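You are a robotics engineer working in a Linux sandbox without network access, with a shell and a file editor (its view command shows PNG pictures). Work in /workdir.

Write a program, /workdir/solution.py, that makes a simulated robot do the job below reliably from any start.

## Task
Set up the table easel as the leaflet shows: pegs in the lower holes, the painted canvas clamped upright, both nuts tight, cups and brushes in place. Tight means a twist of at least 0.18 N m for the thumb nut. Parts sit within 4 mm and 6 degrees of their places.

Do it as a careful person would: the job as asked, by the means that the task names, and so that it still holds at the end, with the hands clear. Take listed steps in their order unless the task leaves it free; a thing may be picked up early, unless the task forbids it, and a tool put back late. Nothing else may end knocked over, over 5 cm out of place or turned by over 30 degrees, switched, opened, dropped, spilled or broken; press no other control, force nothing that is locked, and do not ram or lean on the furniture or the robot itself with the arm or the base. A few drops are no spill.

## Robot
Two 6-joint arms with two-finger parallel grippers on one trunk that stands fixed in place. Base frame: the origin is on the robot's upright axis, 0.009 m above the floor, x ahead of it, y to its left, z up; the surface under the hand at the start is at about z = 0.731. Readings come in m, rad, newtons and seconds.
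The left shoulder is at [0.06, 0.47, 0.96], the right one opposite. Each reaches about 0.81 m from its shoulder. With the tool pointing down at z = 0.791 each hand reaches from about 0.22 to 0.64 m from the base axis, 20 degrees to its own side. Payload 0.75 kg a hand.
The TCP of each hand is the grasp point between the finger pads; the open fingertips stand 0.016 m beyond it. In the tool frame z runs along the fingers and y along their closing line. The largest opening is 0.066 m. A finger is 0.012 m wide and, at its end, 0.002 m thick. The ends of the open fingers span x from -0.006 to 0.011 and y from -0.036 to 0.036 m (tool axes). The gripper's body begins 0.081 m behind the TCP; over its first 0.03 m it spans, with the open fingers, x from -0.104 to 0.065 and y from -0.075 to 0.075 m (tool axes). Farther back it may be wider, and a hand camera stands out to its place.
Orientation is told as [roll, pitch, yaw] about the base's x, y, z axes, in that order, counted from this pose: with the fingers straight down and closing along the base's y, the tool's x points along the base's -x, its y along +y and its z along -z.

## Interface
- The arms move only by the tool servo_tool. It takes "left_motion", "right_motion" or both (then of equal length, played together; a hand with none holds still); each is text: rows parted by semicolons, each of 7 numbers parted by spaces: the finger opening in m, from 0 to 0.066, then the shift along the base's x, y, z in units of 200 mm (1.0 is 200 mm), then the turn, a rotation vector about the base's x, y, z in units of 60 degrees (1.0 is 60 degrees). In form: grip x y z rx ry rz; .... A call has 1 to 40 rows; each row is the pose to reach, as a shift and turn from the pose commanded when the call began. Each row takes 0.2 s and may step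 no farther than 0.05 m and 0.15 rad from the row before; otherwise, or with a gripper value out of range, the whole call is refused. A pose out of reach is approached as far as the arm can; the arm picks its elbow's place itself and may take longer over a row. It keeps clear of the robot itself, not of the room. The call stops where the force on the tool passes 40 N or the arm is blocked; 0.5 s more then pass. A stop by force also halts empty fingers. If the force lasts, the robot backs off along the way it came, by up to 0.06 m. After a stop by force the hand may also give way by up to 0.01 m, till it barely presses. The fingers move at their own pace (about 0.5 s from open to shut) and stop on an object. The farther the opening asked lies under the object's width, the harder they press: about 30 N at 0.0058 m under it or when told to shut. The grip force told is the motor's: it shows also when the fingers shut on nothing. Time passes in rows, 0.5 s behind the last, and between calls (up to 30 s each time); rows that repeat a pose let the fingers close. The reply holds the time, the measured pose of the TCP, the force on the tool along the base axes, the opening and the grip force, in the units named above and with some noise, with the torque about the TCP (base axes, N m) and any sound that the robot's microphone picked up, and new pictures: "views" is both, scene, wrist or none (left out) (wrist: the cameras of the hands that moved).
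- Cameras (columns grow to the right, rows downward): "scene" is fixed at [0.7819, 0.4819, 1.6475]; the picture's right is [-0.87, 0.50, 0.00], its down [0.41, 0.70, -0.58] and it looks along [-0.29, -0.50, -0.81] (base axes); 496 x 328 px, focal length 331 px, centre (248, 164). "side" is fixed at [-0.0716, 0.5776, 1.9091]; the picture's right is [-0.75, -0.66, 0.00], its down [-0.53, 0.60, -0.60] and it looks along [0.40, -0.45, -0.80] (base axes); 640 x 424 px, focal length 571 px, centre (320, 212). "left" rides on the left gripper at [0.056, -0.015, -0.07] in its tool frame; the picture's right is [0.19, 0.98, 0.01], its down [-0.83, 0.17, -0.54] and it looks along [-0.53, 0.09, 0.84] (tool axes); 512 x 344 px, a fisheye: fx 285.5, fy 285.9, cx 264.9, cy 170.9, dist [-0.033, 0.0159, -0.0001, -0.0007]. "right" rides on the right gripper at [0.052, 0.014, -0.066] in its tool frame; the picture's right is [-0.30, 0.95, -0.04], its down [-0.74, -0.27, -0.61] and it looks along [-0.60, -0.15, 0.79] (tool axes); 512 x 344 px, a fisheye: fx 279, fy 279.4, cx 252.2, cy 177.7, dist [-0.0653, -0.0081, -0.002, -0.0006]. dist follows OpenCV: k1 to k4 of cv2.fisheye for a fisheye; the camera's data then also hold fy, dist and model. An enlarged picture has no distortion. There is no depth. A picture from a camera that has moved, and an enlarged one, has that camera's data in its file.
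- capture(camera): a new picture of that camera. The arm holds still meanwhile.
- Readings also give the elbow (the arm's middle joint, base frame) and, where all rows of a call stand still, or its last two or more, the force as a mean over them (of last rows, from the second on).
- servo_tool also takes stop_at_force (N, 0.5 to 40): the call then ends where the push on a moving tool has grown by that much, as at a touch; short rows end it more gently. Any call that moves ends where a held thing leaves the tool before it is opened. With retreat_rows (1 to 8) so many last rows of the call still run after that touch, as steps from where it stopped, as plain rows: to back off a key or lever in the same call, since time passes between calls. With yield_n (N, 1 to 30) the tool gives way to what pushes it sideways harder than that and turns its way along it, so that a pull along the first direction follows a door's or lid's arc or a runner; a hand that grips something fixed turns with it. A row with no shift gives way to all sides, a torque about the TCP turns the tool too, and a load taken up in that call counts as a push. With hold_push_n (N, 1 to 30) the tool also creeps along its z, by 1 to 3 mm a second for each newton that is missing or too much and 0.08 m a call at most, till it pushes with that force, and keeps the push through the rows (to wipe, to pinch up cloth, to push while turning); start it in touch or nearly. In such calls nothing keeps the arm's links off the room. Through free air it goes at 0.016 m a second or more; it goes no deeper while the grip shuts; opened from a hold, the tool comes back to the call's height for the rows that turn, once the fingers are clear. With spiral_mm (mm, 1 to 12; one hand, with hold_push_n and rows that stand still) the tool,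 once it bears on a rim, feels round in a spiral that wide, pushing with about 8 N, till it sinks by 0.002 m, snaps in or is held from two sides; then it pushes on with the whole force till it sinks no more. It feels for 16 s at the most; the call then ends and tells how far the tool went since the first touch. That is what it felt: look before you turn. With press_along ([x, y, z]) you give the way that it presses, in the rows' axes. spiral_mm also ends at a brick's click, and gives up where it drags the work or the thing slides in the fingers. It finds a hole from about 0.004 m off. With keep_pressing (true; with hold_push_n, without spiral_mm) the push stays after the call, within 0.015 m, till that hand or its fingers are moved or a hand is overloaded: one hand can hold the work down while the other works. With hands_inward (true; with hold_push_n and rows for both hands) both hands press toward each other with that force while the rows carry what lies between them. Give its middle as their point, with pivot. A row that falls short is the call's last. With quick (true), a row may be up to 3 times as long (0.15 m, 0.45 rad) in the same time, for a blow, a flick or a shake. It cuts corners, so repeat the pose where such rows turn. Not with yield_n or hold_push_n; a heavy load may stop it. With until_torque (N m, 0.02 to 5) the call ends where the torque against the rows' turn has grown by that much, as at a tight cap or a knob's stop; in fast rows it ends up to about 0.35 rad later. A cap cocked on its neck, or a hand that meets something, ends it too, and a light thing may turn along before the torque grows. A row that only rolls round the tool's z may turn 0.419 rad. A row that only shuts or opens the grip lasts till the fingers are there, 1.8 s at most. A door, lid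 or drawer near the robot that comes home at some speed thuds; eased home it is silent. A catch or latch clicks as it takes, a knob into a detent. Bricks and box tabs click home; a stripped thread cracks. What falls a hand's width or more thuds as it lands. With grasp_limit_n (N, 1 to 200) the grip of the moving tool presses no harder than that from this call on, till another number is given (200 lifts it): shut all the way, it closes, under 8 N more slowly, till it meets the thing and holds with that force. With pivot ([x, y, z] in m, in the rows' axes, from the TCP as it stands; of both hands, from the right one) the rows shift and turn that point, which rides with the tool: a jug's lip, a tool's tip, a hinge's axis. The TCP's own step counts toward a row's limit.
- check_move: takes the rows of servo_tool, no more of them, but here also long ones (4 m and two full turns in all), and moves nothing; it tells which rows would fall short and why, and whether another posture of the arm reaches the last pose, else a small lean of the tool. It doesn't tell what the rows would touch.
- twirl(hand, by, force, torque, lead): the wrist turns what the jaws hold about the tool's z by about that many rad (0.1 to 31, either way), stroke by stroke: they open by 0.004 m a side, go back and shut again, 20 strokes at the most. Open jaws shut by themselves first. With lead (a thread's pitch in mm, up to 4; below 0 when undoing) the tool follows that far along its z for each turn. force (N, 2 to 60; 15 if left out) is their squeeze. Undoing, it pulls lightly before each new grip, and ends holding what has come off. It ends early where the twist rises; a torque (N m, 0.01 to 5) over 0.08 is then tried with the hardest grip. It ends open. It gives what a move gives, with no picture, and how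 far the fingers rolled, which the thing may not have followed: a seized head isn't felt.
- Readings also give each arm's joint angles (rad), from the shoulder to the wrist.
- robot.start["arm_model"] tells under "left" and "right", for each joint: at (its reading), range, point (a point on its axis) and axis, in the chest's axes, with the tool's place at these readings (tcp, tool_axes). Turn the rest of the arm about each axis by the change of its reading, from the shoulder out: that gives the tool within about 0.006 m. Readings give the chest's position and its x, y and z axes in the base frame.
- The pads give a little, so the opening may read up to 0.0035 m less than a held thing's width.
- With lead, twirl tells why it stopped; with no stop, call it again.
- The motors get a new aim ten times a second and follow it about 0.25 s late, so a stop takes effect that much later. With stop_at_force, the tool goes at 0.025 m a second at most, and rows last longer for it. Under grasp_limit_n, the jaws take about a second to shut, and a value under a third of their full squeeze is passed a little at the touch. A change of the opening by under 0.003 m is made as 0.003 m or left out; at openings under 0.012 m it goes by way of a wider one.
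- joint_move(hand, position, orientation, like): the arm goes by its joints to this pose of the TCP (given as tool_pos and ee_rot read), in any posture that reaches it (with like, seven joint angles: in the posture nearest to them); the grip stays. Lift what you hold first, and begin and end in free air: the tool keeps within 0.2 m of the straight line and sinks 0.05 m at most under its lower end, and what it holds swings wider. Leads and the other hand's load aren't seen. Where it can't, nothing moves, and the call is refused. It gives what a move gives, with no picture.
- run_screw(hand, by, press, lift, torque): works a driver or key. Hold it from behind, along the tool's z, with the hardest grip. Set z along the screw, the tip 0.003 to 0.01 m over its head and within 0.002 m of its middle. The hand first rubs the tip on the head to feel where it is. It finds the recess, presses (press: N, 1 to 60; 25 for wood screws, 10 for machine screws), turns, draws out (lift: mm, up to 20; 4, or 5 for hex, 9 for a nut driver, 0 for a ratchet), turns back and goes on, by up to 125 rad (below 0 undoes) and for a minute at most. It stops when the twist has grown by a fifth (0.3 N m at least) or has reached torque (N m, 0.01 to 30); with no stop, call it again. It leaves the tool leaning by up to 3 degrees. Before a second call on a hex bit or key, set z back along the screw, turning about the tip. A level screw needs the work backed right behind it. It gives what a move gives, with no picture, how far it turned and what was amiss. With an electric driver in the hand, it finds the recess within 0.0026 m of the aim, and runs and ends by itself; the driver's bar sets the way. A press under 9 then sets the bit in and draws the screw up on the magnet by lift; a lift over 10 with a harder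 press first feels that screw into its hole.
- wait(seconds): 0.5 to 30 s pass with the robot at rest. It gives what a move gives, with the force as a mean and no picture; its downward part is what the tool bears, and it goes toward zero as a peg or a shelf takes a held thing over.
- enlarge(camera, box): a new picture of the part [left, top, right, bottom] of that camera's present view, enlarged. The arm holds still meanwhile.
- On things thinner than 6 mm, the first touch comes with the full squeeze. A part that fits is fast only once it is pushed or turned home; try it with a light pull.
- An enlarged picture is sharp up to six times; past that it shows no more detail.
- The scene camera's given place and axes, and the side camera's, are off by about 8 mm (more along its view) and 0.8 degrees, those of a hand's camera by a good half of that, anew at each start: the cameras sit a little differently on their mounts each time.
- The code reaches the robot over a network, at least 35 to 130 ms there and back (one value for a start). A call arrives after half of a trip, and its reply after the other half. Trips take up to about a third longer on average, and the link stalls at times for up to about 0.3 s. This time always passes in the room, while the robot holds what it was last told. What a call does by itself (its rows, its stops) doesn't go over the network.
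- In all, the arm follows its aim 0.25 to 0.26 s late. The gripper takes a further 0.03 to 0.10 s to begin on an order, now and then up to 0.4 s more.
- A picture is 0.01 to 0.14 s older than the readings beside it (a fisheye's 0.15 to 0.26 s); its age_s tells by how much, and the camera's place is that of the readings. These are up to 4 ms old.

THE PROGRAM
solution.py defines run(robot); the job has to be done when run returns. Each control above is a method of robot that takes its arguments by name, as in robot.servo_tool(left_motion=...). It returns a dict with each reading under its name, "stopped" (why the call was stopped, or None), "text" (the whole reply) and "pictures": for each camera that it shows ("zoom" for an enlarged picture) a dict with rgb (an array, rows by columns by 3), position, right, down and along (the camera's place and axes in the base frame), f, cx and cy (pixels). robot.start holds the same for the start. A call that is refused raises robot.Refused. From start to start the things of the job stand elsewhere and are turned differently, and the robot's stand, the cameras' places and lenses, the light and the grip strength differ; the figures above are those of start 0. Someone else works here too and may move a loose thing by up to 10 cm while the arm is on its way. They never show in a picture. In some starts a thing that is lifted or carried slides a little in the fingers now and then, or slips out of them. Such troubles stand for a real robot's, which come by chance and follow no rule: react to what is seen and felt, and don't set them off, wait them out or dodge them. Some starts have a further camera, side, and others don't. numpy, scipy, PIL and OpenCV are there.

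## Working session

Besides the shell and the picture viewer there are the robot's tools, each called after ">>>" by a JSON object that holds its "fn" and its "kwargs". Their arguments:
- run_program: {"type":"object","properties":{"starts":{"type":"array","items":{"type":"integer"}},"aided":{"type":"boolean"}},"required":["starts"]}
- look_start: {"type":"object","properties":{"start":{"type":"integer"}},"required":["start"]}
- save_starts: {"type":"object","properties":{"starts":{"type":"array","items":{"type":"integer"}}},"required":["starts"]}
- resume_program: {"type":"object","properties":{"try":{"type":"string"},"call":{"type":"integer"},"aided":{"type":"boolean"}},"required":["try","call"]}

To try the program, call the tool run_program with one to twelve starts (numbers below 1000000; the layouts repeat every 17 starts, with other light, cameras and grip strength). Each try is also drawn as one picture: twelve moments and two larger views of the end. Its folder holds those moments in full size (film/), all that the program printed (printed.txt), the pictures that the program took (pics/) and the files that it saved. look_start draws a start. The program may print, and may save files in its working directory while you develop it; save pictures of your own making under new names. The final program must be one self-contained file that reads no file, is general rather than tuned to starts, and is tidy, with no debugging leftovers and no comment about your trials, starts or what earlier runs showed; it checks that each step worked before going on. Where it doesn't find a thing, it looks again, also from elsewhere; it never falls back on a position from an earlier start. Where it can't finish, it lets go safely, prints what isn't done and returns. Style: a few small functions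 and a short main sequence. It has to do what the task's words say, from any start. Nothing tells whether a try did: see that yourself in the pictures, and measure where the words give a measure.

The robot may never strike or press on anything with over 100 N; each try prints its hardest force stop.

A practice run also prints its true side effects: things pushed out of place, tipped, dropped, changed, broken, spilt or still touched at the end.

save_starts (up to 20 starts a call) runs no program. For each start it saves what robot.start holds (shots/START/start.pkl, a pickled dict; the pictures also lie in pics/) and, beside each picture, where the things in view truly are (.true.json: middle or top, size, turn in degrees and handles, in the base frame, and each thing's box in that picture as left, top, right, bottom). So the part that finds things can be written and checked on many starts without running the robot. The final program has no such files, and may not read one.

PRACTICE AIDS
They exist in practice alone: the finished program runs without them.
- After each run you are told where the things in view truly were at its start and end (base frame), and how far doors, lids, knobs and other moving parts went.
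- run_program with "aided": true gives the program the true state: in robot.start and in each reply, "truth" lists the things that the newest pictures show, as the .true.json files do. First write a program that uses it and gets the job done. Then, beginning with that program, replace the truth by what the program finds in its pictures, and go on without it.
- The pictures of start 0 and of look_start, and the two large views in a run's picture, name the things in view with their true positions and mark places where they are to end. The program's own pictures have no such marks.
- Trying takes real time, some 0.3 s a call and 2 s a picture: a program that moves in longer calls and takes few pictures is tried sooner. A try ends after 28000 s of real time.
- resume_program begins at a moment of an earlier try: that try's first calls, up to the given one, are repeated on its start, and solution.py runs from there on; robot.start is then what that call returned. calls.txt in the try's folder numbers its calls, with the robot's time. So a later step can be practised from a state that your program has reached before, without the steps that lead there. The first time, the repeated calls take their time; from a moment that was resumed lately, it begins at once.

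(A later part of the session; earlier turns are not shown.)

```bash
cd /workdir; cat src/f_bench.py src/h_skills.py
```

```text
# ---------------------------------------------------------------- the bench

class Trouble(Exception):
    """A step did not work out."""


TABLE_GUESS = 0.742
OVERVIEWS = [((0.36, 0.10, 0.42), (0.40, 0.0)), ((0.30, 0.08, 0.40), (0.33, -0.03)), ((0.38, 0.16, 0.40), (0.46, 0.03))]


def slab(low, high, at=np.eye(4)):
    return Thing("furniture", Shape().solid(np.divide(low, MM), np.divide(high, MM)), at)


def surroundings(mat):
    """What stands round the mat: the table, the wall, a cloth and the leaflet."""
    return [slab((-0.21, -0.7, -0.3), (0.7, 0.9, -0.006), mat), slab((-0.8, -1, -0.3), (0.7, -0.65, 1), mat),
            slab((0.16, -0.7, -0.1), (0.45, -0.42, 0.1), mat),
            slab((0, -0.2, -0.1), (0.2, 0.27, 0.31), mat @ hinge(1, 25 * DEG, (0.185, 0, -0.006)))]


class Seat(Thing):
    """Where a part goes on the base. It comes down its own z by depth (mm); mark is what it has to meet."""

    def __init__(self, name, base, at, depth, mark=BASE, play=2.5, leans=(0,), aside=0, forces=(0, 10)):
        super().__init__(name, SHAPES[name], at)
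        self.holder, self.depth, self.mark, self.play, self.leans = base, depth * MM, mark, play * MM, np.array(leans) * DEG
        self.mark_name, self.forces = "base" if mark is BASE else "upright", forces
        self.seat, self.hover = self, np.array([0, -aside, depth + 14]) * MM
        self.risk = 4 if name == "peg" and not depth else 2     # of setting a part down here on its way

    def bears(self, part):
        """Whether the part lies in this seat."""
        limits = np.array({"canvas": (3.5, 4.5, 4), "peg": (4.5, 4.5, 2.5)}.get(part.name, (4.5, 4.5, 3.5))) * MM
        there = inverse(self.pose) @ part.pose
        there[2, 3] -= np.clip(there[2, 3], -THREAD * (part.name == "nut"), 0)
        return (abs(there[:3, 3]) < limits).all() and there[2, 2] > np.cos(6 * DEG)


def mm(x, y, z, axes=None):
    return pose(np.array([x, y, z]) * MM, axes)


def leaflet_steps(base):
    feet = [socket @ mm(0, 0, SOCKET_FLOOR) for socket in SOCKETS]
    middle = feet[0] @ mm(60, 0, 0)
    posts = [Shape().join(SHAPES["upright"], foot) for foot in feet]
    both = Shape().join(posts[0], np.eye(4)).join(posts[1], np.eye(4))
    peg = mm(0, 9, PEG_HOLES[0], turn(X * 90 * DEG))
    return [*(Seat("upright", base, foot, 33.7, play=1.4, forces=(0, 10, 22)) for foot in feet),
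            Seat("cross rail", base, middle @ mm(0, 0, 35.4), STUD_TIP - 35.4, both),
            *(Seat("peg", base, foot @ peg, 16, post, play=1.4, forces=(0,)) for foot, post in zip(feet, posts)),
            Seat("ledge", base, middle @ mm(0, -10, 65.5), STUD_TIP - 65.5, both),
            Seat("canvas", base, middle @ mm(0, -15.2, 78.5), 7, both, leans=(2, 6, 10), aside=10, forces=(0,)),
            Seat("clamp", base, middle @ mm(0, -6.5, 172.5), STUD_TIP - 172.5, both),
            Seat("head rail", base, middle @ mm(0, 0, SHOULDER), STUD_TIP - SHOULDER, both),
            *(Seat("nut", base, foot @ mm(0, 0, STUD_TIP - 4), 4, post, play=1.4, forces=(0,)) for foot, post in zip(feet, posts)),
            *(Seat("cup", base, mm(*place, PLATE - CUP_DEPTH), CUP_DEPTH, play=1.4) for place in CUP_PLACES),
            *(Seat(name, base, mm(*place, PLATE - BRUSH_DEPTH), BRUSH_DEPTH, play=1.4) for name, place in BRUSH_PLACES.items())]


class Bench:
    """Both arms and what is known of the things before them."""

    def __init__(self, robot):
        reply = dict(robot.start)
        self.arms = [Arm(robot, name, reply) for name in ("left", "right")]
        self.floor = TABLE_GUESS
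        self.unexplored = [slab((0.2, -1, 0), (1, 1, self.floor + 0.15)), slab((0.5, -1, 0), (1, 1, self.floor + 0.26)),
                           slab((0.15, -1, 0), (1, -0.56, 2))]
        self.furniture = [slab((-0.3, -0.7, 0), (0.175, 0.7, 0.838)), slab((-0.3, -0.7, 0), (0.13, 0.7, 1))]
        self.base, self.mat = Thing("base", BASE, np.eye(4)), None
        self.things, self.sightings, self.last_seen = [], [], {}
        self.chance = np.random.default_rng(0)

    def other(self, arm):
        return self.arms[arm is self.arms[0]]

    def arm_for(self, thing):
        """The arm on a thing's side, with the other one out of its way."""
        arm = self.arms[int(thing.pose[1, 3] < 0)]
        self.park(self.other(arm))
        return arm

    def loads(self, arm):
        return [thing for thing in self.things if thing.holder is arm]

    def lose(self, part):
        self.last_seen[part.name] = carry(part.pose, part.shape.middle)
        self.things.remove(part)

    def hand(self, arm):
        """Spheres that fill the hand and what it holds."""
        loads = [placed(shape_beads(thing.shape), thing.local) for thing in self.loads(arm)]
        return np.vstack([hand_beads(arm, arm.opening)] + loads)

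    def body(self, arm):
        return arm_beads(arm, arm.joints, hand_beads(arm, arm.reading("width")))

    def obstacles(self, arm):
        things = [thing for thing in self.things if thing.holder is not arm]
        return Obstacles(things + self.furniture + self.unexplored, self.body(self.other(arm)))

    def round_about(self, part):
        return Obstacles([thing for thing in self.things if thing is not part] + self.furniture)

    def free_spots(self, part):
        """Places on the mat away from everything but the part, the roomiest first."""
        spots = carry(self.mat.pose, np.mgrid[-150:151:15, -375:376:15, 0:1].reshape(3, -1).T * MM)
        room = Obstacles([thing for thing in self.things if thing is not part]).gap(np.insert(spots + Z * 0.03, 3, 0, 1)[:, None])
        level = cdist(spots, carry(self.mat.pose, MAT.rows[MAT.rows[:, 2] > 0.01, :3])).min(1) > 0.03
        return spots[[k for k in np.argsort(-room) if level[k] and room[k] > 0.035]]

    def stands(self, part):
        """Places where a small part can be set down to be taken anew."""
        if part.name not in SMALL:
            return []
        holes = [Seat("peg", self.base, mm(*place, PLATE - BRUSH_DEPTH), BRUSH_DEPTH) for place in BRUSH_PLACES.values() if part.name == "peg"]
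        plate = [Seat(part.name, self.base, mm(x, y, PLATE), 0) for x in (0, -78, 90) for y in (-56, 56)]
        spots = self.free_spots(part)
        mat = [Seat(part.name, None, pose(spot), 0) for y in (0, -0.15, 0.15) for spot in spots[abs(spots[:, 1] - y) < 0.08][:1]]
        return holes + plate + mat

    def go(self, arm, goal):
        """Move through free air. A load is kept back from the table's edge if that can be done."""
        obstacles, hand = self.obstacles(arm), self.hand(arm)

        def gaps(joints, loads=()):
            over_mat = [inverse(self.mat.pose) @ arm.tool_at(joints) @ load.local @ pose(load.shape.middle) for load in loads]
            return np.stack([obstacles.gap(arm_beads(arm, joints, hand))] + [at[:, 0, 3] + 0.13 for at in over_mat], 1)

        path = route(arm, goal, functools.partial(gaps, loads=self.loads(arm)), self.chance) or route(arm, goal, gaps, self.chance)
        if not path or not arm.travel(path):
            raise Trouble(f"the {arm.name} arm did not get through")

    def park(self, arm):
        joints = arm.solve(pose((0.27, 0.04 + 0.48 * arm.side, self.floor + 0.34), TOOL_DOWN))
        if abs(joints - arm.joints).max() > 0.3:
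            self.go(arm, joints)

    def overview(self, arm):
        """Wide pictures of the middle of the table, from high up."""
        self.park(self.other(arm))
        views = []
        for eye, target in OVERVIEWS:
            mirror, up = np.array([1, arm.side, 1]), Z * self.floor
            self.go(arm, arm.solve(sighting_pose(arm, eye * mirror + up, np.r_[target, 0] * mirror + up)))
            views.append(arm.picture())
        return views

    def zoom(self, arm, points):
        arm.lens.pose = arm.pose @ arm.mount
        view = arm.picture(box_around(arm.lens, points))
        for sphere in self.body(self.other(arm)):
            radius = 1.2 * view.focus[0] * sphere[3] / norm(sphere[:3] - view.pose[:3, 3])
            cv2.circle(view.free, np.clip(view.pixels(sphere[:3]), -9999, 9999).astype(int).tolist(), int(radius), 0, -1)
        if self.mat:
            self.balance(view)
        return view

    def balance(self, view):
        """Take the mat's colour, as this camera shows it, as the view's measure for colours."""
        places = carry(self.mat.pose, np.mgrid[-160:161:8, -390:391:8, 0:1].reshape(3, -1).T * MM)
        pixels = view.pixels(places[Obstacles(self.things).gap(np.insert(places, 3, 0, 1)[:, None]) > 0.015])
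        pixels = pixels[view.shows(pixels)]
        if len(pixels) > 300:
            view.arm.casts.append(np.median(chroma(sample(view.blurred(1), pixels)), 0))
        view.cast = np.median(view.arm.casts or [view.cast], 0)

    def look(self, arm, points, subjects=(), earlier=(), steep=0.4):
        """An enlarged picture of some points, from a place with a free sight that differs from the earlier views'."""
        target, count = points.mean(0), 6000
        outward = unit(self.chance.normal(size=(count, 3)) + 2 * steep * Z)
        far = 0.13 + 0.26 * self.chance.uniform(size=count) ** 2
        eyes = target + outward * (far[:, None] + 0.4 * norm(np.ptp(points, axis=0)))
        joints = arm.solve(sighting_pose(arm, eyes, target, self.chance.uniform(-np.pi, np.pi, count)))
        cost = norm((joints - arm.joints) * (1, 1, 1, 0.4, 0.5, 0.3)) + 25 * np.maximum(far - 0.2, 0)
        cost += 8 * np.maximum(steep - outward[:, 2], 0) / (1.4 - steep)
        for view in earlier:
            cost += 4 * (outward @ unit(view.pose[:3, 3] - target)) ** 4
        near = np.flatnonzero(leeway(joints) > 0.08)
        near = near[cost[near].argsort()]
        near = near[self.obstacles(arm).gap(arm_beads(arm, joints[near], self.hand(arm))) > 0.025][:120]
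        if not len(near):
            raise Trouble(f"the {arm.name} camera has no place to look from")
        rays = points[:, None] + np.geomspace(0.06, 1, 16)[:, None] * (eyes[near, None, None] - points[:, None])
        covers = Obstacles([thing for thing in self.things if thing not in subjects] + self.furniture, self.body(self.other(arm)))
        hidden = (covers.gap(np.insert(rays, 3, 0, -1)) < 2 * MM).mean(1)
        self.go(arm, joints[near[(cost[near] + 6 * hidden).argmin()]])
        return self.zoom(arm, points)

    def look_twice(self, arm, points, subjects):
        first = self.look(arm, points, subjects)
        return [first, self.look(arm, points, subjects, [first])]

    def refit(self, thing, views, spread, about=None, reach=5 * MM, tries=1, slides=()):
        """Fit a thing anew in some views, with the other things as what may hide it.

        Further guesses come from the slides (poses in its own frame) and, while the fit is poor, from chance."""
        covers = [(other.shape, other.pose) for other in self.things
                  if other is not thing and norm(other.pose[:3, 3] - thing.pose[:3, 3]) < 0.3] + [(MAT, shifted(self.mat.pose, -Z * 2 * MM))]
        about = thing.pose if about is None else about
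        fit_from = functools.partial(Fit, views, thing.shape, spread=spread, frame=about, covers=covers, reach=reach, slack=1)

        def worth(fit):
            return fit.merit - 0.01 * norm(twist_to(np.eye(4), inverse(about) @ fit.pose @ inverse(thing.pose) @ about) / spread)

        best = max((fit_from(thing.pose @ slide) for slide in [np.eye(4), *slides]), key=worth)
        for attempt in range(1, tries):
            if best.support > 0.76:
                break
            start, share = (thing.pose, 1) if attempt % 2 else (best.pose, 0.5)
            step = self.chance.normal(size=6) * spread * 1.5 * (self.chance.uniform(size=6) < share)
            guess = about @ nudged(np.eye(4), step) @ inverse(about) @ start
            best = max(best, fit_from(fit_from(guess, reach=2 * reach).pose), key=worth)
        return best

    def register(self, views, seat, part):
        """Shift the views' cameras so that each sees the seat's mark just where the model has it."""
        covers = [(thing.shape, thing.pose) for thing in self.things if thing is part or thing.name != seat.mark_name]
        for view in views:
            fit = Fit([view], seat.mark, self.base.pose, [0.002, 0.002, 0.0005] + [1e-4] * 3, view.pose, covers, 4 * MM)
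            if fit.support > 0.4:
                view.pose = shifted(view.pose, self.base.pose[:3, 3] - fit.pose[:3, 3])
            trust = fit.knowledge[:3, :3] * (fit.support > 0.4) + np.eye(3) / (1.5 * MM) ** 2
            view.doubt = np.linalg.inv(trust) + np.eye(3) * (np.interp(fit.support, (0.4, 0.75), (1.2, 0.3)) * MM) ** 2

    def find_base(self, arm):
        """Make sure where the base stands now."""
        for attempt in range(3):
            view = self.look(arm, self.base.corners(0.02 + 0.04 * attempt) * (1, 1, 0) + Z * (self.floor + 0.03), [self.base])
            fit = self.refit(self.base, [view], ON_TABLE)
            if fit.support < 0.6:
                found = search_base(view, self.base.pose[:3, 3], 0.13, yaw_of(self.base.pose) + np.arange(-30, 31, 2) * DEG)
                self.base.pose = flat_pose(*found.pose[:2, 3], self.base.pose[2, 3], yaw_of(found.pose))
                fit = self.refit(self.base, [view], ON_TABLE)
            if fit.support > 0.6:
                self.base.pose = fit.pose
                return
        raise Trouble("the base is not to be seen")

    def sight_base(self, view, span):
        """Fit the base in a view and keep the result for the calibration."""
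        fit = search_base(view, self.base.pose[:3, 3], span, yaw_of(self.base.pose) + np.arange(-6, 7, 2) * DEG)
        if fit.support > 0.62 and fit.count > 330:
            self.sightings.append((view, inverse(view.pose) @ fit.pose, fit.knowledge))

    def calibrate(self):
        self.base.pose = calibrate(self.arms, self.sightings, self.base.pose)
        self.floor = self.base.pose[2, 3] - FEET * MM
        for view, _, _ in self.sightings:
            view.pose = view.arm.camera_for(view.told_joints)

    def varied_postures(self, arm, count):
        """Postures that differ as much as they can and all show the base."""
        chance, target = np.random.default_rng(1), carry(self.base.pose, (0, 0, 0.03))
        tools = [sighting_pose(arm, target + unit(chance.normal(size=3) * 0.8 + Z) * chance.uniform(0.28, 0.33),
                               target + self.base.pose[:3, 0] * chance.uniform(-0.04, 0.04), chance.uniform(-np.pi, np.pi))
                 for _ in range(1500)]
        joints = arm.solve([tool for tool in tools if tool[2, 2] < -0.3])
        joints = joints[leeway(joints) > 0.1]
        joints = joints[self.obstacles(arm).gap(arm_beads(arm, joints, self.hand(arm))) > 0.04]
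        chosen, weights = [arm.joints], (2, 2, 2, 1, 1.5, 0.5)
        for _ in range(count):
            chosen.append(joints[cdist(joints * weights, np.array(chosen) * weights).min(1).argmax()])
        return sorted(chosen[1:], key=lambda q: q[5])
< truncated lines 269-303 >
...  views.append(self.look(self.arm_for(square), square.corners(0), self.things + self.furniture, views[-1:], steep=0.93))
        return views


# ---------------------------------------------------------------- handling

IN_HAND = [0.003, 0.001, 0.003, 0.003, 0.15, 0.003]
SHIFT_ONLY = [0.002] * 3 + [0.002] * 3
GRIP_FORCE = {"cup": 15, "canvas": 25}
LOOSE_GRIP = 7                  # a tighter one may wedge an upright in its holder
SLIDES = [mm(*step) for size in (6, -6, 13, -13) for step in ((0, 0, size), (size, 0, 0))]
PROBES = {"upright": 2, "canvas": 2, "peg": 4}      # tries at a seat before looking anew: these parts may swivel in the fingers
PUSH = 0.06                     # how far a part is swept at a time
EMPTY = 3 * MM                  # shut fingers that are nearer than this hold nothing


def round_point(centre, radius):
    return centre + np.vstack([np.eye(3), -np.eye(3)]) * radius


def update(bench, part, views, spread, **options):
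    """Fit a part anew, unless the views show next to nothing of it."""
    fit = bench.refit(part, views, spread, **options)
    if fit.support > 0.5:
        part.pose = fit.pose
    elif fit.count > 25:
        raise Trouble(f"the {part.name} is not where it should be")


def update_hold(bench, part, views):
    """See how a part sits in the fingers, in which it may have slid. If that stays unclear, lay it down to take it anew."""
    arm = part.holder
    check_hold(arm, part)
    try:
        update(bench, part, views + [arm.picture()], IN_HAND, about=arm.pose @ pose(PAD), tries=24, slides=SLIDES)
    except Trouble:
        if part.failures > 1:
            lay_down(bench, arm, part)
            part.tumbled = True
        raise


def holds(arm, width):
    return width - 0.005 < arm.reading("width") < width + 0.01


def take(bench, arm, part, grip, at):
    """Close the fingers on a part. at is the pose that it has in this grip."""
    turned = inverse(part.pose) @ at
    arm.opening = grip.opening
    if part.holder not in bench.arms:
        bench.park(bench.other(arm))
    bench.go(arm, arm.solve(at @ grip.tool @ STAND_OFF))
    update(bench, part, [bench.zoom(arm, part.corners(0.012))], [0.002] * 3 + [0.012] * 3, tries=4)
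    shift = carry(inverse(at @ grip.tool) @ part.pose @ turned @ grip.tool, PAD) - PAD
    goal = at @ grip.tool @ pose(np.clip(shift / MM, (-1.5, -3, -1), (1.5, 3, 1)) * MM)
    arm.slide(shifted(goal @ pose(-Z * 0.004), Z * MM))
    arm.settle(goal, goal[:3, 2], PAD, 0.8 * MM, tries=4)
    giver, force = part.holder, GRIP_FORCE.get(part.name, 200)
    arm.grip(0, grasp_limit_n=LOOSE_GRIP if part.name == "upright" and not giver else force)
    if not holds(arm, grip.width) or not (giver in bench.arms or lift(arm, shifted(goal, part.way_out()), force)):
        let_go(arm, grip.opening)
        raise Trouble(f"the fingers did not get the {part.name}")
    part.holder, part.local, part.seat = arm, inverse(grip.tool), None
    if giver in bench.arms:
        let_go(giver)
        bench.park(giver)
    check_hold(arm, part)


def lift(arm, goal, force):
    """Tells whether what the hand holds came free."""
    arm.slide(goal)
    arm.grip(0, grasp_limit_n=force)
    return norm(twist_to(arm.pose, goal)[:3]) < 0.015


def let_go(arm, opening=None):
    arm.relax()
    arm.grip(opening or min(float(arm.reading("width")) + RELEASE + 1 * MM, WIDE_OPEN))
    arm.slide(arm.pose @ STAND_OFF)


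def check_hold(arm, part):
    if arm.reading("width") < EMPTY:
        raise Trouble(f"the {part.name} has slipped from the fingers")


def line_up(bench, arm, part, seat, at):
    """Bring the part before its seat, and let the other hand's camera measure the one against the other."""
    other = bench.other(arm)
    at = inverse(bench.base.pose) @ at
    bench.find_base(other)
    at = bench.base.pose @ at
    bench.park(other)
    bench.go(arm, arm.solve(shifted(at, seat.pose[:3, :3] @ seat.hover) @ inverse(part.local)))
    mouth = seat.pose @ pose(Z * (seat.depth + 0.008))
    points = np.vstack([round_point(carry(mouth, (x, 0, 0)), 0.028) for x in ((-0.06, 0.06) if part.name in RAILS + ("canvas",) else (0,))])
    views = bench.look_twice(other, points, [part] + [thing for thing in bench.things if thing.name == seat.mark_name])
    update_hold(bench, part, views)
    views.append(bench.zoom(arm, points))
    bench.register(views, seat, part)
    update(bench, part, views, SHIFT_ONLY, reach=3 * MM)
    bench.park(other)
    return at


class Descent:
    """A held part's way into its seat. Places are told in the seat's axes, from where the part is to end."""

    def __init__(self, arm, part, seat, at):
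        self.arm, self.part, self.seat, self.at = arm, part, seat, at
        self.axes = seat.pose[:3, :3]

    @property
    def place(self):
        return (self.part.pose[:3, 3] - self.at[:3, 3]) @ self.axes

    @property
    def entered(self):
        return self.seat.depth - self.place[2]

    def tool(self, aside, height):
        return shifted(self.at, self.axes @ np.r_[aside, height]) @ inverse(self.part.local)

    def move(self, aside, height, force=0, step=0.004):
        self.arm.bear(-self.axes[:, 2] * force, self.part.pose[:3, 3])
        self.arm.slide(self.tool(aside, height), step)
        check_hold(self.arm, self.part)
        return self.place[2]

    def poise(self, aside, height):
        """Tells whether the part got there unhindered."""
        self.move(aside, height + 4 * MM)
        self.arm.settle(self.tool(aside, height), -self.axes[:, 2], self.part.local[:3, 3], 0.45 * self.seat.play)
        return self.place[2] < height + 3 * MM

    def sink(self, aside, force=0):
        """Go down in stages for as long as the part follows. Tells whether it got to the bottom."""
        while self.place[2] > -1 * MM:
            before = self.place[2]
            stage = 0.016 if 0.02 < before < self.seat.depth - 0.03 else 0.007
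            height = np.clip(before - stage, -4 * MM, self.seat.depth - 4 * MM)
            if before - self.move(aside, height, force) < 2 * MM or self.entered < 1.5 * MM:
                break
        return self.place[2] < min(3 * MM, 1.5 * MM + self.seat.depth / 4) or not self.seat.depth

    def run(self):
        """Where the part catches, lift it a little and try to one side."""
        height = self.seat.depth
        for aside in search_pattern(self.seat.play, PROBES.get(self.part.name, 7), 137 * self.part.failures):
            if not self.poise(aside, height + 3 * MM) and self.seat.depth:
                break
            for force in self.seat.forces:
                if self.sink(aside, force):
                    return
                if self.entered < 5 * MM:
                    break
            height = self.place[2] if self.entered > 5 * MM else self.seat.depth
        self.move(self.place[:2], self.seat.depth + 5 * MM, step=0.01)
        self.move(self.seat.hover[:2], self.seat.hover[2])
        raise Trouble(f"the {self.part.name} sticks")


def search_pattern(step, count, start=0):
    """Places in a plane: the middle, then round it."""
    angles = (start + np.array([0, 120, 240, 180, 300, 60][:count - 1])) * DEG
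    return np.vstack([(0, 0), step * np.c_[np.cos(angles), np.sin(angles)]])


def set_down(bench, arm, part, seat, at):
    if seat.depth:
        at = line_up(bench, arm, part, seat, at)
    else:
        bench.go(arm, arm.solve(shifted(at, seat.hover) @ inverse(part.local)))
    Descent(arm, part, seat, at).run()
    part.holder, part.local, part.seat = seat.holder, seat.local, seat
    let_go(arm)


def misplacement(bench, arm, part, seat):
    """How far the part is seen to lie from its seat, in the seat's axes."""
    for enough in (0.66, 0.58, 0.5):
        views = bench.look_twice(arm, part.corners(0.018), [part])
        bench.register(views, seat, part)
        fit = bench.refit(part, views, LOOSE, tries=16, slides=SLIDES)
        if fit.support > enough:
            part.pose = fit.pose
            return carry(inverse(seat.pose), fit.pose[:3, 3])
        bench.find_base(arm)
    bench.lose(part)
    raise Trouble(f"the {part.name} has not stayed in its place")


def confirm(bench, arm, part, seat):
    """See that the part is in its seat. If it seems not to be, the base may have shifted."""
    for last in (False, True):
        misplacement(bench, arm, part, seat)
        if seat.bears(part):
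            part.local = seat.local
            return
        seen = part.pose
        bench.find_base(arm)
        part.pose = seen if last else seat.pose
    raise Trouble(f"the {part.name} does not sit right")


def lay_down(bench, arm, part, away_from=Z):
    """Put a held part on a free spot of the mat within easy reach, standing as usual if the hand can do that."""
    obstacles, above = bench.round_about(part), pose(Z * 0.04)
    turns = hinge(2, bench.chance.permutation(12) * 30 * DEG)
    spots = sorted(bench.free_spots(part)[::4], key=lambda spot: (norm(spot - away_from) < 0.14, norm(spot - arm.shoulder) > 0.53))
    choices = np.vstack([pose(spot) @ turns @ lie @ spin for lie in lies(part.name) for spin in spins(part.name, 4) for spot in spots])
    choices = choices[obstacles.gap(placed(shape_beads(part.shape), pose(Z * 0.016) @ choices)) > 8 * MM]
    tools = choices @ inverse(part.local)
    series = pose(Z * 3 * MM) @ np.stack([above @ tools, tools, tools @ STAND_OFF], 1)
    costs = strain(arm, series, obstacles, arm.reading("width") + ROOM)
    if not np.isfinite(costs).any():
        raise Trouble(f"there is no room to lay the {part.name} down")
    tool = tools[np.maximum(costs, 1.2).argmin()]
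    bench.go(arm, arm.solve(above @ tool))
    arm.slide(shifted(tool, Z * 8 * MM))
    arm.slide(shifted(tool, -Z * MM), 0.003)
    part.pass_to(None)
    let_go(arm)


def move_aside(bench, thing, place):
    """Move a loose thing away from a place. Tells whether a hand could do that."""
    options = []
    for arm in bench.arms:
        grips = usable_grips(arm, thing.name, thing.fallen)
        options += [(cost + grip.cost, arm, grip, inverse(thing.pose) @ at)
                    for grip, cost, at in zip(grips, *pick_costs(arm, grips, thing, bench.round_about(thing)))]
    cost, arm, grip, turned = min(options, key=lambda option: option[0])
    if np.isfinite(cost):
        locate(bench, thing)
        take(bench, arm, thing, grip, thing.pose @ turned)
        lay_down(bench, arm, thing, place)
    return np.isfinite(cost)


def pushes(bench, part, count=5000):
    """Series of tool poses that push a part along the table, and how poor a place each brings it to."""
    spheres, chance = placed(shape_beads(part.shape), part.pose), bench.chance
    steps = hinge(2, np.arange(24) * 15 * DEG)[:, :, 0] * PUSH
    swept = spheres + (0, 0, 0.012, 0) + steps[:, None, None] * np.array([0.25, 0.5, 0.75, 1])[:, None, None]
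    ends = carry(part.pose, part.shape.middle) + steps[:, :3]
    room = Obstacles([thing for thing in bench.things if thing is not part]).gap(swept[:, -1])
    far = cdist(ends, [arm.shoulder for arm in bench.arms]).min(1)
    costs = 40 * (np.maximum(far, 0.5) - np.minimum(room, 0.06) - 3 * np.minimum(carry(inverse(bench.mat.pose), ends)[:, 0], -0.1))
    costs[bench.round_about(part).gap(swept).min(1) < 0] += 5
    way, touch = chance.integers(24, size=count), chance.choice(spheres[:, :3], count)
    tools = np.tile(np.eye(4), (count, 1, 1))
    tools[:, :3, :3] = facing(chance.normal(size=(count, 3)) * (0.8, 0.8, 0) - Z, chance.normal(size=(count, 3)))
    tools[:, :3, 3] = touch - tools[:, :3, :3] @ PAD
    tools[:, 2, 3] = carry(part.pose, part.shape.rows[:, :3])[:, 2].min() + 4 * MM - (tools[:, 2, :3] @ FINGERTIP.T).min(1)
    series = np.stack([tools] * 5, 1)
    series[..., :3, 3] += steps[way, None, :3] * np.array([[-0.5], [-0.5], [0.2], [0.9], [0.8]]) + np.outer([1, 0, 0, 0, 1], Z * 0.04)
    clear = Obstacles([part]).gap(placed(hand_beads(bench.arms[0], 0), series[:, 1])) > 4 * MM
    return series[clear], (costs[way] + 400 * abs(np.cross(ends[way] - touch, steps[way, :3])[:, 2]))[clear]


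def sweep(bench, part):
    """With shut fingers, push a part toward more room and easier reach. Tells whether a hand could do that."""
    series, costs = pushes(bench, part)
    costs = costs + [strain(arm, series, bench.round_about(part), 0) for arm in bench.arms]
    if not np.isfinite(costs).any():
        return False
    side, best = np.unravel_index(costs.argmin(), costs.shape)
    arm, tools = bench.arms[side], series[best]
    bench.park(bench.other(arm))
    arm.grip(0)
    bench.go(arm, arm.solve(tools[0]))
    for tool in tools[1:]:
        arm.slide(tool, 0.005)
    part.pose = shifted(part.pose, PUSH * unit(tools[3, :3, 3] - tools[2, :3, 3]))
    arm.opening = WIDE_OPEN / 2
    return True


def make_room(bench, part):
    """Get a part that is hard to take to a better place, or move the loose thing that stands most in the way."""
    def gap(thing):
        return Obstacles([thing]).gap(np.r_[place + Z * 0.08, 0][None])

    place = part.pose[:3, 3]
    if part.fallen and (move_aside(bench, part, place) or sweep(bench, part)):
        return
    loose = [thing for thing in bench.things if not thing.holder and thing not in (part, bench.base) and gap(thing) < 0.09]
    if not any(move_aside(bench, thing, place) for thing in sorted(loose, key=gap)) and (part.holder or not sweep(bench, part)):
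        raise Trouble(f"no hand can get the {part.name} to its place")


def recover(bench):
    """After a mishap, take note of what the hands have lost."""
    for arm in bench.arms:
        if arm.reading("width") < EMPTY:
            for part in bench.loads(arm):
                bench.lose(part)
            arm.opening = WIDE_OPEN / 2


def fetch(bench, part, seat):
    """Take the part, and pass it on or set it down and take it anew, till a hand holds it fit for its seat."""
    for attempt in range(9):
        if part.holder not in bench.arms:
            locate(bench, part)
        plan = Plan(bench, part, seat)
        arm, grip = plan.holds[plan.first]
        goal, at = plan.moves.get(plan.first, (None, None))
        if np.isinf(plan.cost) and part.holder in bench.arms:
            lay_down(bench, part.holder, part)
        elif np.isinf(plan.cost) or part.fallen and plan.cost > 9 + 2 * attempt:
            make_room(bench, part)
        elif part.holder is not arm:
            take(bench, arm, part, grip, plan.picks[plan.first])
        elif goal is seat:
            return arm, at
        elif isinstance(goal, Seat):
            set_down(bench, arm, part, goal, at)
        else:
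            taker, grip = plan.holds[goal]
            bench.park(taker)
            bench.go(arm, arm.solve(at @ inverse(part.local)))
            update_hold(bench, part, bench.look_twice(taker, part.corners(0.012), [part]))
            take(bench, taker, part, grip, part.pose)
    raise Trouble(f"the {part.name} won't sit right in the hand")
```

```bash
cd /workdir; cat src/c_arm.py; sed -n 265,304p src/f_bench.py; cat tools/dev_peg.py tools/dev_trace.py tools/full.sh tools/go.sh tools/sum.sh; cat tmp/p5.py
```

```text
# ---------------------------------------------------------------- arms

TOOL_DOWN = np.diag([-1.0, 1.0, -1.0])
UPPER_ARM, FOREARM, HAND = np.array([0.0596, 0.0, 0.3]), 0.3, 0.1997
LOWEST = np.array([-2.6, -1.6, 0.4, -2.95, 0.22, -2.97])
HIGHEST = np.array([2.6, 1.17, 2.9, 2.95, 2.1, 2.97])
STIFFNESS = np.array([60, 265, 227, 78, 60, 20])       # of the joints, in N m per rad
WIDE_OPEN = 0.066
FREE_SIGHT = turn(-Y * 17 * DEG)        # the middle of what a hand camera sees past its fingers


def hinge(axis, angles, place=(0, 0, 0)):
    """Poses at one place, turned about the y (1) or z (2) axis by each of the angles."""
    poses = np.tile(pose(place), np.shape(angles) + (1, 1))
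    a, b = (axis + 1) % 3, (axis + 2) % 3
    poses[..., a, a] = poses[..., b, b] = np.cos(angles)
    poses[..., b, a] = np.sin(angles)
    poses[..., a, b] = -np.sin(angles)
    return poses


def links(joints, shoulder):
    """Poses of the forearm, the wrist's two links and the tool."""
    q = np.moveaxis(np.asarray(joints), -1, 0)
    forearm = hinge(2, q[0], shoulder) @ hinge(1, q[1]) @ hinge(1, q[2], UPPER_ARM)
    fork = forearm @ hinge(2, q[3], Z * FOREARM)
    wrist = fork @ hinge(1, q[4])
    return forearm, fork, wrist, wrist @ hinge(2, q[5], Z * HAND)


def joints_for(tools, shoulder):
    """Joints that give these tool poses, with the elbow up and the wrist bent forward."""
    wrist = tools[..., :3, 3] - HAND * tools[..., :3, 2] - shoulder
    upper, crank = norm(UPPER_ARM), np.arctan2(UPPER_ARM[0], UPPER_ARM[2])
    bend = np.arccos(np.clip((norm(wrist) ** 2 - upper ** 2 - FOREARM ** 2) / (2 * upper * FOREARM), -1, 1))
    waist = np.arctan2(wrist[..., 1], wrist[..., 0])
    lean = (np.arctan2(norm(wrist[..., :2]), wrist[..., 2]) - crank
            - np.arctan2(FOREARM * np.sin(bend), upper + FOREARM * np.cos(bend)))
    rest = hinge(1, -lean - bend - crank) @ hinge(2, -waist) @ tools
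    return np.stack([waist, lean, bend + crank, np.arctan2(rest[..., 1, 2], rest[..., 0, 2]),
                     np.arccos(np.clip(rest[..., 2, 2], -1, 1)),
                     np.arctan2(rest[..., 2, 1], -rest[..., 2, 0])], -1)


def leeway(joints):
    """How far (rad) the joint nearest to a limit is from it."""
    return np.minimum(joints - LOWEST, HIGHEST - joints).min(-1)


def mechanics(joints):
    """The tool's twist for a turn of each joint, and gravity's torque (N m) on each."""
    forearm, fork, _, tool = links(joints + np.vstack([np.zeros(6), np.eye(6) * 1e-5]), np.zeros(3))
    height = 0.9 * forearm[:, 2, 3] + 0.95 * fork[:, 2, 3] + 0.35 * tool[:, 2, 3]
    spin = (tool[1:, :3, :3] @ tool[0, :3, :3].T)[:, (2, 0, 1), (1, 2, 0)]
    return np.c_[tool[1:, :3, 3] - tool[0, :3, 3], spin].T / 1e-5, 9.81 * (height[1:] - height[0]) / 1e-5


class Lag:
    """How far each motor's aim lies from its joint, through sag and friction. It is learnt as the arm moves."""

    def __init__(self):
        # mrad for each joint: sag by load, friction, friction by load, and a rest that drifts
        self.values = np.ravel([(0, 2.5, 2.5, 15, 9, 0), (2.5, 7, 2.5, 3.5, 3, 3), (0, 1, 0.8, 0, 0, 0), [0] * 6]) / 1000
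        self.doubt = np.diag(np.ravel([(0, 0.5, 0.8, 6, 6, 0), (1, 3, 2, 1, 1, 1), (0, 0.3, 0.6, 0, 0, 0), [1] * 6]) ** 2) / 1e6

    def terms(self, joints, way):
        load = mechanics(joints)[1]
        return np.hstack([np.diag(term) for term in (load, way, way * abs(load), np.ones(6))])

    def __call__(self, joints, way):
        return self.terms(joints, way) @ self.values

    def learn(self, joints, way, seen, moved):
        """Take in the lag seen after the joints have moved by so much through free air."""
        scatter = np.linalg.solve(mechanics(joints)[0], np.diag(np.repeat([0.0008, 0.002], 3)))
        noise = scatter @ scatter.T + np.diag(np.where(moved * way > 0.003, 0.001, 0.03) ** 2)
        self.doubt[18:, 18:] += np.eye(6) * 1e-6 * min(norm(moved), 1)
        terms = self.terms(joints, way)
        gain = np.linalg.solve(terms @ self.doubt @ terms.T + noise, terms @ self.doubt).T
        self.values += gain @ np.clip(seen - terms @ self.values, -0.015, 0.015)
        self.doubt -= gain @ terms @ self.doubt


class Arm:
    """One arm. Its joints and poses are the true ones: the readings, corrected by calibrate()."""

    def __init__(self, robot, name, reply):
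        self.robot, self.name, self.reply = robot, name, reply
        self.side = 1 if name == "left" else -1
        self.told_shoulder = np.add(robot.start["chest position"], robot.start["arm_model"][name]["point"][1])
        self.lens = View(robot.start["pictures"][name])
        self.told_mount = inverse(self.told_tool()) @ self.lens.pose
        self.correct(np.zeros(15))
        self.lag, self.way, self.push = Lag(), np.zeros(6), np.zeros(6)
        self.aim, self.sure = self.told_joints(), False
        self.opening, self.casts = WIDE_OPEN, []

    def correct(self, errors):
        """Take over the offsets of the joints (6), the shoulder (3) and the camera (6)."""
        self.offsets = errors[:6]
        self.shoulder = self.told_shoulder + errors[6:9]
        self.mount = nudged(self.told_mount, errors[9:])

    def reading(self, what):
        return np.array(self.reply[f"{self.name}_{what}"])

    def told_tool(self):
        return pose(self.reading("tool_pos"), Rotation.from_euler("xyz", self.reading("ee_rot")).as_matrix() @ TOOL_DOWN)

    def told_joints(self):
        return joints_for(self.told_tool(), self.told_shoulder)

    @property
    def joints(self):
        return self.told_joints() + self.offsets

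    @property
    def pose(self):
        return self.tool_at(self.joints)

    def tool_at(self, joints):
        return links(joints, self.shoulder)[-1]

    def camera_for(self, told_joints):
        return self.tool_at(told_joints + self.offsets) @ self.mount

    def solve(self, tools):
        return joints_for(np.asarray(tools), self.shoulder)

    def send(self, aims, **options):
        """Play motor aims as rows. Tells whether they ran to their end."""
        tools = links(np.array([self.aim, *aims]), self.told_shoulder)[-1]
        rows = [np.r_[self.opening, twist_to(tools[0], tool) / np.repeat([0.2, np.pi / 3], 3)] for tool in tools[1:]]
        text = "; ".join(" ".join(f"{value:.6f}" for value in row) for row in rows)
        self.reply.update(self.robot.servo_tool(**{f"{self.name}_motion": text}, **options))
        self.aim = aims[-1]
        ended = not self.reply["stopped"] and norm(tools[-1][:3, 3] - self.reading("tool_pos")) < 0.06
        if not ended:
            self.way, self.push = np.zeros((2, 6))
            self.aim, self.sure = self.aim_for(self.joints), False
        return ended

    def hop(self, aim):
        """Set the motors' aims outright. This scatters less than rows do, but is for small steps in free air."""
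        tool = links(aim, self.told_shoulder)[-1]
        try:
            self.reply.update(self.robot.joint_move(
                hand=self.name, position=tool[:3, 3].tolist(), like=self.reading("joint angles").tolist(),
                orientation=roll_pitch_yaw(tool[:3, :3] @ TOOL_DOWN)))
            self.aim, self.sure = aim, True
        except self.robot.Refused:
            self.send([aim])

    def aim_for(self, joints):
        return joints - self.offsets + self.lag(joints, self.way) + self.push @ mechanics(joints)[0] / STIFFNESS

    def bear(self, force, point):
        """From the next move on, push with this force at this point."""
        self.push = np.r_[force, np.cross(point - self.pose[:3, 3], force)]

    def relax(self):
        """Stop pressing on whatever the hand touches."""
        self.way, self.push = np.zeros((2, 6))
        self.follow([self.joints])

    def aims_along(self, path):
        """Motor aims that lead the joints along a path in spite of sag and friction."""
        held, aims = self.joints, []
        for joints in path:
            moves = abs(joints - held) > 0.0012
            self.way = np.where(moves, np.sign(joints - held), self.way)
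            held = np.where(moves, joints, held)
            aims.append(self.aim_for(joints))
        return aims

    def in_rows(self, start, goals, step):
        """Joint values from start through the goals, no farther apart than step (m) at the tool."""
        rows = []
        for goal in goals:
            tools = self.tool_at(np.linspace(start, goal, 21))
            shift = norm(np.diff(tools[:, :3, 3], axis=0)).max()
            swing = np.sqrt((np.diff(tools[:, :3, :3], axis=0) ** 2).sum((1, 2)).max() / 2)
            count = int(20 * max(shift / step, swing / min(3.2 * step + 0.04, 0.145))) + 1
            rows += list(np.linspace(start, goal, count + 1)[1:])
            start = goal
        return rows

    def follow(self, path, step=0.04, rows=20, **options):
        """Move through a list of joint values."""
        if not self.sure:
            self.hop(self.aim_for(self.joints))
        aims = self.aims_along(self.in_rows(self.joints, path, step))
        aims = self.in_rows(self.aim, aims, 0.049)
        return all(self.send(aims[first:first + rows], **options) for first in range(0, len(aims), rows))

    def learn(self, before):
        self.lag.learn(self.joints, self.way, self.aim - self.told_joints(), self.joints - before)

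    def travel(self, path, step=0.04):
        """Move through free air, slowing down at the end."""
        before, goal = [self.joints, *path][-2:]
        near = [goal + (before - goal) * min(rest / abs(before - goal).max(), 1) for rest in (0.05, 0.012)]
        done = self.follow([*path[:-1], *near, goal], step)
        if done:
            self.learn(before)
        return done

    def line(self, goal, step=0.01):
        """Joint values along a straight way from the tool's present pose."""
        start = self.pose
        twist = twist_to(start, goal)
        count = int(max(norm(twist[:3]), 0.2 * norm(twist[3:])) / step) + 1
        return self.solve([nudged(start, twist * (k + 1) / count) for k in range(count)])

    def slide(self, goal, step=0.01):
        return self.follow(self.line(goal), step)

    def settle(self, goal, direction, tip, within, tries=8):
        """Come up to the goal along a direction until a point of the tool is that near to its line."""
        joints = self.solve(goal)
        back = self.solve(shifted(goal, -direction * 0.004)) - joints
        back += np.sign(back) * np.maximum(0.006 - abs(back), 0)
        for _ in range(tries):
            miss = carry(self.pose, tip) - carry(goal, tip)
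            if norm(np.cross(miss, direction)) < within and abs(miss @ direction) < 2 * MM:
                return True
            self.follow([joints + back])
            before, self.way = self.joints, -np.sign(back)
            self.hop(self.aim_for(joints))
            self.learn(before)
        return False

    def grip(self, opening, **options):
        self.opening = opening
        self.send([self.aim] * 2, **options)

    def picture(self, box=None):
        """A picture from the hand camera, or an enlarged part of one, with the camera's true pose."""
        self.reply.update(self.robot.wait(seconds=0.5))
        if box is None:
            view = View(self.robot.capture(camera=self.name)["pictures"][self.name])
        else:
            view = View(self.robot.enlarge(camera=self.name, box=[int(v) for v in box])["pictures"]["zoom"])
        view.arm, view.opening = self, float(self.reading("width"))
        view.told_joints = joints_for(view.pose @ inverse(self.told_mount), self.told_shoulder)
        view.pose = self.camera_for(view.told_joints)
        mask_fingers(view, self.mount)
        return view
        chosen, weights = [arm.joints], (2, 2, 2, 1, 1.5, 0.5)
        for _ in range(count):
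            chosen.append(joints[cdist(joints * weights, np.array(chosen) * weights).min(1).argmax()])
        return sorted(chosen[1:], key=lambda q: q[5])

    def survey(self):
        """Find the base, and calibrate the arms by looking at it from many sides."""
        views = self.overview(self.arms[0]) + self.overview(self.arms[1])
        fit = max((search_base(view, np.array([0.45, 0, self.floor]), 0.25, np.arange(0, 360, 3) * DEG)
                   for view in views[::2]), key=lambda fit: fit.support ** 2 * min(fit.count, 600))
        self.base.pose = fit.pose
        for view in views:
            self.sight_base(view, 0.06)
        self.calibrate()
        corners = np.array([(x, y, 0.02) for x in (-0.15, 0.15) for y in (-0.08, 0.08)])
        for arm in self.arms[::-1]:
            self.park(self.other(arm))
            for joints in self.varied_postures(arm, 5):
                self.go(arm, joints)
                self.sight_base(self.zoom(arm, carry(self.base.pose, corners)), 0.03)
                self.calibrate()
        self.furnish([view for view, _, _ in self.sightings])

    def furnish(self, views):
        fit = search_mat(views, np.r_[self.base.pose[:2, 3], self.floor])
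        if fit.support < 0.4:
            raise Trouble("the project board is not to be seen")
        self.mat, self.things = Thing("mat", MAT, fit.pose), [self.base]
        self.furniture = [self.mat] + self.furniture + surroundings(fit.pose)
        self.unexplored = [slab((-0.2, -0.6, 0), (0.4, 0.5, 0.125), fit.pose), slab((0.02, -0.2, 0), (0.4, 0.25, 0.24), fit.pose)]
        for view in views * 2:
            self.balance(view)

    def scan(self, places):
        """Overlapping pictures of the table round some places, from above."""
        views = []
        for place in sorted(places, key=lambda place: -place[1]):
            square = slab((-0.11, -0.11, 0), (0.11, 0.11, 0), pose((*place, self.floor + 0.02)))
            views.append(self.look(self.arm_for(square), square.corners(0), self.things + self.furniture, views[-1:], steep=0.93))
        return views
def pegs(tag):
    b = BENCH[0]; R = b.arms[0].robot; T = {}
    if 'truth' not in R.start: return
    for cam in ('scene', 'side', 'left', 'right'):
        try:
            for t in R.capture(camera=cam).get('truth', []): T[t['name'], tuple(np.round(t['centre'], 2))] = t
        except R.Refused: pass
        if sum(k[0] == 'rest peg' for k in T) == 2: break
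    T = list(T.values()); base = next((t for t in T if t['name'] == 'easel base'), None)
    if not base: return
    F = inverse(shifted(true_pose(base), Z * FEET * MM) @ SOCKETS[0] @ mm(60, 0, SOCKET_FLOOR))
    names = ('rest peg', 'picture ledge', 'painted canvas', 'top clamp') if tag != 'end' else sorted({t['name'] for t in T})
    log('PEGS', tag, *[f"{kind_of(t['name'])[:3]} {(carry(F, t['centre']) / MM).round().astype(int).tolist()}/{t.get('tilt')}".replace(', ', ',') for n in names for t in sorted(T, key=lambda t: carry(F, t['centre'])[0]) if t['name'] == n], now())
@wrap(None, 'put_in')
def _(f, b, part, seat):
    f(b, part, seat)
    if part.name in ('ledge', 'canvas', 'clamp', 'head rail', 'nut', 'blue brush'): pegs('after ' + part.name)
@wrap(None, 'withdraw')
def _(f, b): f(b); pegs('end')
@wrap(Winder, 'stroke')
def _(f, w, *a):
    r = f(w, *a)
    if w.count % 8 == 1: pegs(f'stroke {w.count} {a[0]}')
    return r
import sys, traceback, resource
MAIN = Bench
BENCH = []
def now(): return f"[{BENCH[0].arms[0].robot.n} t{BENCH[0].arms[0].reply['time_s']:.0f} cpu{time.process_time():.0f}]"
def callers(): return [f.name for f in traceback.extract_stack() if f.name not in ('wrap', 'callers', '<genexpr>', '<lambda>')]
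def wrap(owner, name):
    def deco(g):
        f = getattr(owner, name) if owner else globals()[name]
        def wrap(*a, **k): return g(f, *a, **k)
        setattr(owner, name, wrap) if owner else globals().__setitem__(name, wrap)
    return deco
@wrap(Trouble, '__init__')
def _(f, e, *a): f(e, *a); log('  TROUBLE', now(), a, [c for c in callers() if c != '_'][-6:])
@wrap(Bench, '__init__')
def _(f, b, r): BENCH[:] = [b]; f(b, r)
@wrap(Bench, 'refit')
def _(g, b, th, views, *a, **k):
    f = g(b, th, views, *a, **k); C = [c for c in callers() if c not in ('_', 'update', 'judge')]
    if 'likeliest' in C: return f
    if f.support < .68 or C[-1] in ('misplacement', 'line_up', 'update_hold'): show(views, [(th.shape, f.pose)], C[-1] + '_' + th.name)
    if f.support < .62 or C[-1] in ('misplacement', 'update_hold'): pickle.dump(dict(tag=C[-1], result=f.pose, views=[dict(pack(v), free=v.free, cast=v.cast, doubt=v.doubt) for v in views], name=th.name, pose=th.pose, a=a, k=k, things=[(t.name, t.pose) for t in b.things if t is not th], mat=b.mat.pose), open(f'fit{SHOTS[0]:03d}.pkl', 'wb'))
    log('   ', SHOTS[0], C[-1], th.name, 'moved', (twist_to(th.pose, f.pose) / U6).round(1), 'sup', round(f.support, 2), f.count, round(f.merit, 2)); return f
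@wrap(Bench, 'register')
def _(f, b, views, seat, part):
    if seat.name in ('nut', 'peg') and len(views) == 3: pickle.dump(dict(views=[dict(pack(v), free=v.free, cast=v.cast, doubt=v.doubt) for v in views], name=part.name, pose=part.pose, seat=seat.local, things=[(t.name, t.pose) for t in b.things if t is not part], mat=b.mat.pose), open(f'reg{SHOTS[0]:03d}.pkl', 'wb'))
    p = [v.pose[:3, 3].copy() for v in views]; f(b, views, seat, part); log('    register', *[f'{((v.pose[:3, 3] - q) / MM).round(1)}~{(np.diag(v.doubt)[:2] ** .5 / MM).round(1)}' for v, q in zip(views, p)])
@wrap(None, 'likeliest')
def _(f, b, g, name, *a):
    s, t = f(b, g, name, *a); log('  likeliest', name, a, round(s, 2), (t.pose[:3, 3] / MM).round(), round(yaw_of(t.pose) / DEG), 'tilt', round(np.arccos(min(t.pose[2, 2], 1)) / DEG)); return s, t
@wrap(Plan, '__init__')
def _(f, p, b, part, seat):
    f(p, b, part, seat); a, g = p.holds[p.first]; m = p.moves.get(p.first, [None])[0]
    log('  plan', now(), part.name, round(p.cost, 2), a.name, 'pad', (carry(g.tool, PAD) / MM).round(), 'z', g.tool[:3, 2], 'y', g.tool[:3, 1].round(), 'seat' if m is seat else ('stand', m.local[:3, 3].round(3).tolist()) if isinstance(m, Seat) else m)
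@wrap(Descent, 'sink')
def _(f, d, aside, force=0):
    p = d.place / MM; r = f(d, aside, force); log('    sink', (np.array(aside) / MM).round(1), force, p.round(1), '->', (d.place / MM).round(1), (twist_to(d.at, d.part.pose)[3:] @ d.axes / DEG).round(1), 'F', (d.arm.reading('wrist_force') @ d.axes).round(), 'w', round(d.arm.reading('width') / MM, 1), d.arm.reading('grasp_force'), now()); return r
@wrap(None, 'misplacement')
def _(f, b, arm, part, seat):
    r = f(b, arm, part, seat); log('  MISPLACED', part.name, (r / MM).round(1), 'tilt', round(np.arccos(min(1, part.pose[:3, 2] @ seat.pose[:3, 2])) / DEG, 1)); return r
@wrap(Winder, 'swing')
def _(f, w, *a, **k):
    r = f(w, *a, **k)
    if k:
        w.count = getattr(w, 'count', 0) + 1
        if not r or a[1] == 2 or w.count % 6 == 1: log('    stroke', w.count, w.arm.name, w.span, a, k['until_torque'], 'STOP' if not r else '', round(w.angle), ((carry(inverse(w.tool_at(w.angle)) @ w.arm.pose, PAD) - PAD) @ w.tool[:3, :3].T / MM).round(1), 'T', (w.arm.reading('ft_torque') @ w.home[:3, 2]).round(2), 'F', (w.arm.reading('wrist_force') @ w.home[:3, :3]).round(), w.arm.reading('width'), now())
    return r
@wrap(None, 'install')
def _(f, b, seat, *a):
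    k = sum(t.fitted for t in b.things); save(b, f's{k}'); log('STEP', k, seat.name, now()); return f(b, seat, *a)
@wrap(None, 'tighten')
def _(f, b, *a): save(b, f'n{sum(t.fitted for t in b.things)}'); return f(b, *a)
@wrap(None, 'touch')
def _(f, b, a, before, on): f(b, a, before, on); log('  touch', a.name, (unit(on[:3, 3] - before[:3, 3]) @ on[:3, :3]).round(2), (twist_to(on, a.pose)[:3] / MM).round(1), a.reading('wrist_force'), now()); a.on = on
@wrap(Winder, 'wind')
def _(f, w):
    a = BENCH[0].other(w.arm); tell = lambda: log('  helper', (twist_to(a.on, a.pose)[:3] / MM).round(1), a.reading('wrist_force'))
    tell(); r = f(w); tell(); return r
@wrap(None, 'withdraw')
def _(f, b):
    save(b, 'end'); f(b); print('fitted', sum(t.fitted for t in b.things), now(), 'MB', resource.getrusage(0).ru_maxrss // 1000)
@wrap(None, 'take_stock')
def _(f, b, *a):
    E = np.array([twist_to(b.base.pose, v.pose @ s) / U6 for v, s, k in b.sightings]); log('SURVEY', len(E), np.sqrt((E ** 2).mean(0)), now()); f(b, *a)
@wrap(None, 'run')
def _(f, robot):
    try:
        if 'STATE' not in globals(): return f(Counted(robot))
        b = resumed(robot); S = leaflet_steps(b.base)
        for t in b.things:
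            if t.holder is b.base: t.seat = min((s for s in S if s.name == t.name), key=lambda s: norm(s.pose[:3, 3] - t.pose[:3, 3]))
        try:
            for k in KS:
                part = next((t for t in b.things if t.holder is b.base and t.seat is S[k]), None)
                if part and part.name == 'nut': part.fitted = False; tighten(b, part, S[k]); part.fitted = True
                elif not part: install(b, S[k])
        except Trouble as e: print(e)
        withdraw(b)
    except Exception: log(traceback.format_exc()); raise
#!/bin/bash
cd /workdir; python tools/build.py tools/dev_common.py tools/dev_setup.py tools/dev_trace.py $@
#!/bin/bash
# go.sh TRY tag "steps"
echo "KS = [$3]" > /workdir/tmp/ks.py
python /workdir/tools/resume.py $1 $2 tools/dev_trace.py tmp/ks.py $4
#!/bin/bash
for d in /workdir/runs/$1_*; do echo "== $(basename $d) $(tail -2 $d/printed.txt | tr '\n' ' ' | cut -c1-200)"; grep -h "TROUBLE\|CALL\|Error" $d/log.txt | sed "s/'_run_module_as_main', //; s/'_run_code', //; s/'<module>', //; s/'run', //; s/'install', //; s/'//g" | cut -c1-${2:-150} | head -${3:-12}; done
exec(open('/workdir/tools/sim.py').read())
def count(b,t,eye):
    e=carry(inverse(t.pose),eye); p=t.shape.outline(e)[0]; p=carry(t.pose,p[~t.shape.hides(e,p)])
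    for o in b.things:
        if o is not t: p=p[~o.shape.hides(carry(inverse(o.pose),eye),carry(inverse(o.pose),p),1.5*MM)]
    return len(p)
for n in range(17):
    b,part,seat=upto(n,15); part.holder,part.local=b.base,seat.local; out=[]
    for t in b.things:
        if t.name=='peg':
            a=b.arm_for(t); V=b.look_twice(a,np.vstack([t.corners(.018),carry(t.pose,t.shape.spots)]),[t])
            out+=[f'{count(b,t,v.pose[:3,3])}{(carry(inverse(t.pose),v.pose[:3,3])*100).round().astype(int).tolist()}' for v in V]
    print(n,*out,flush=True)
```

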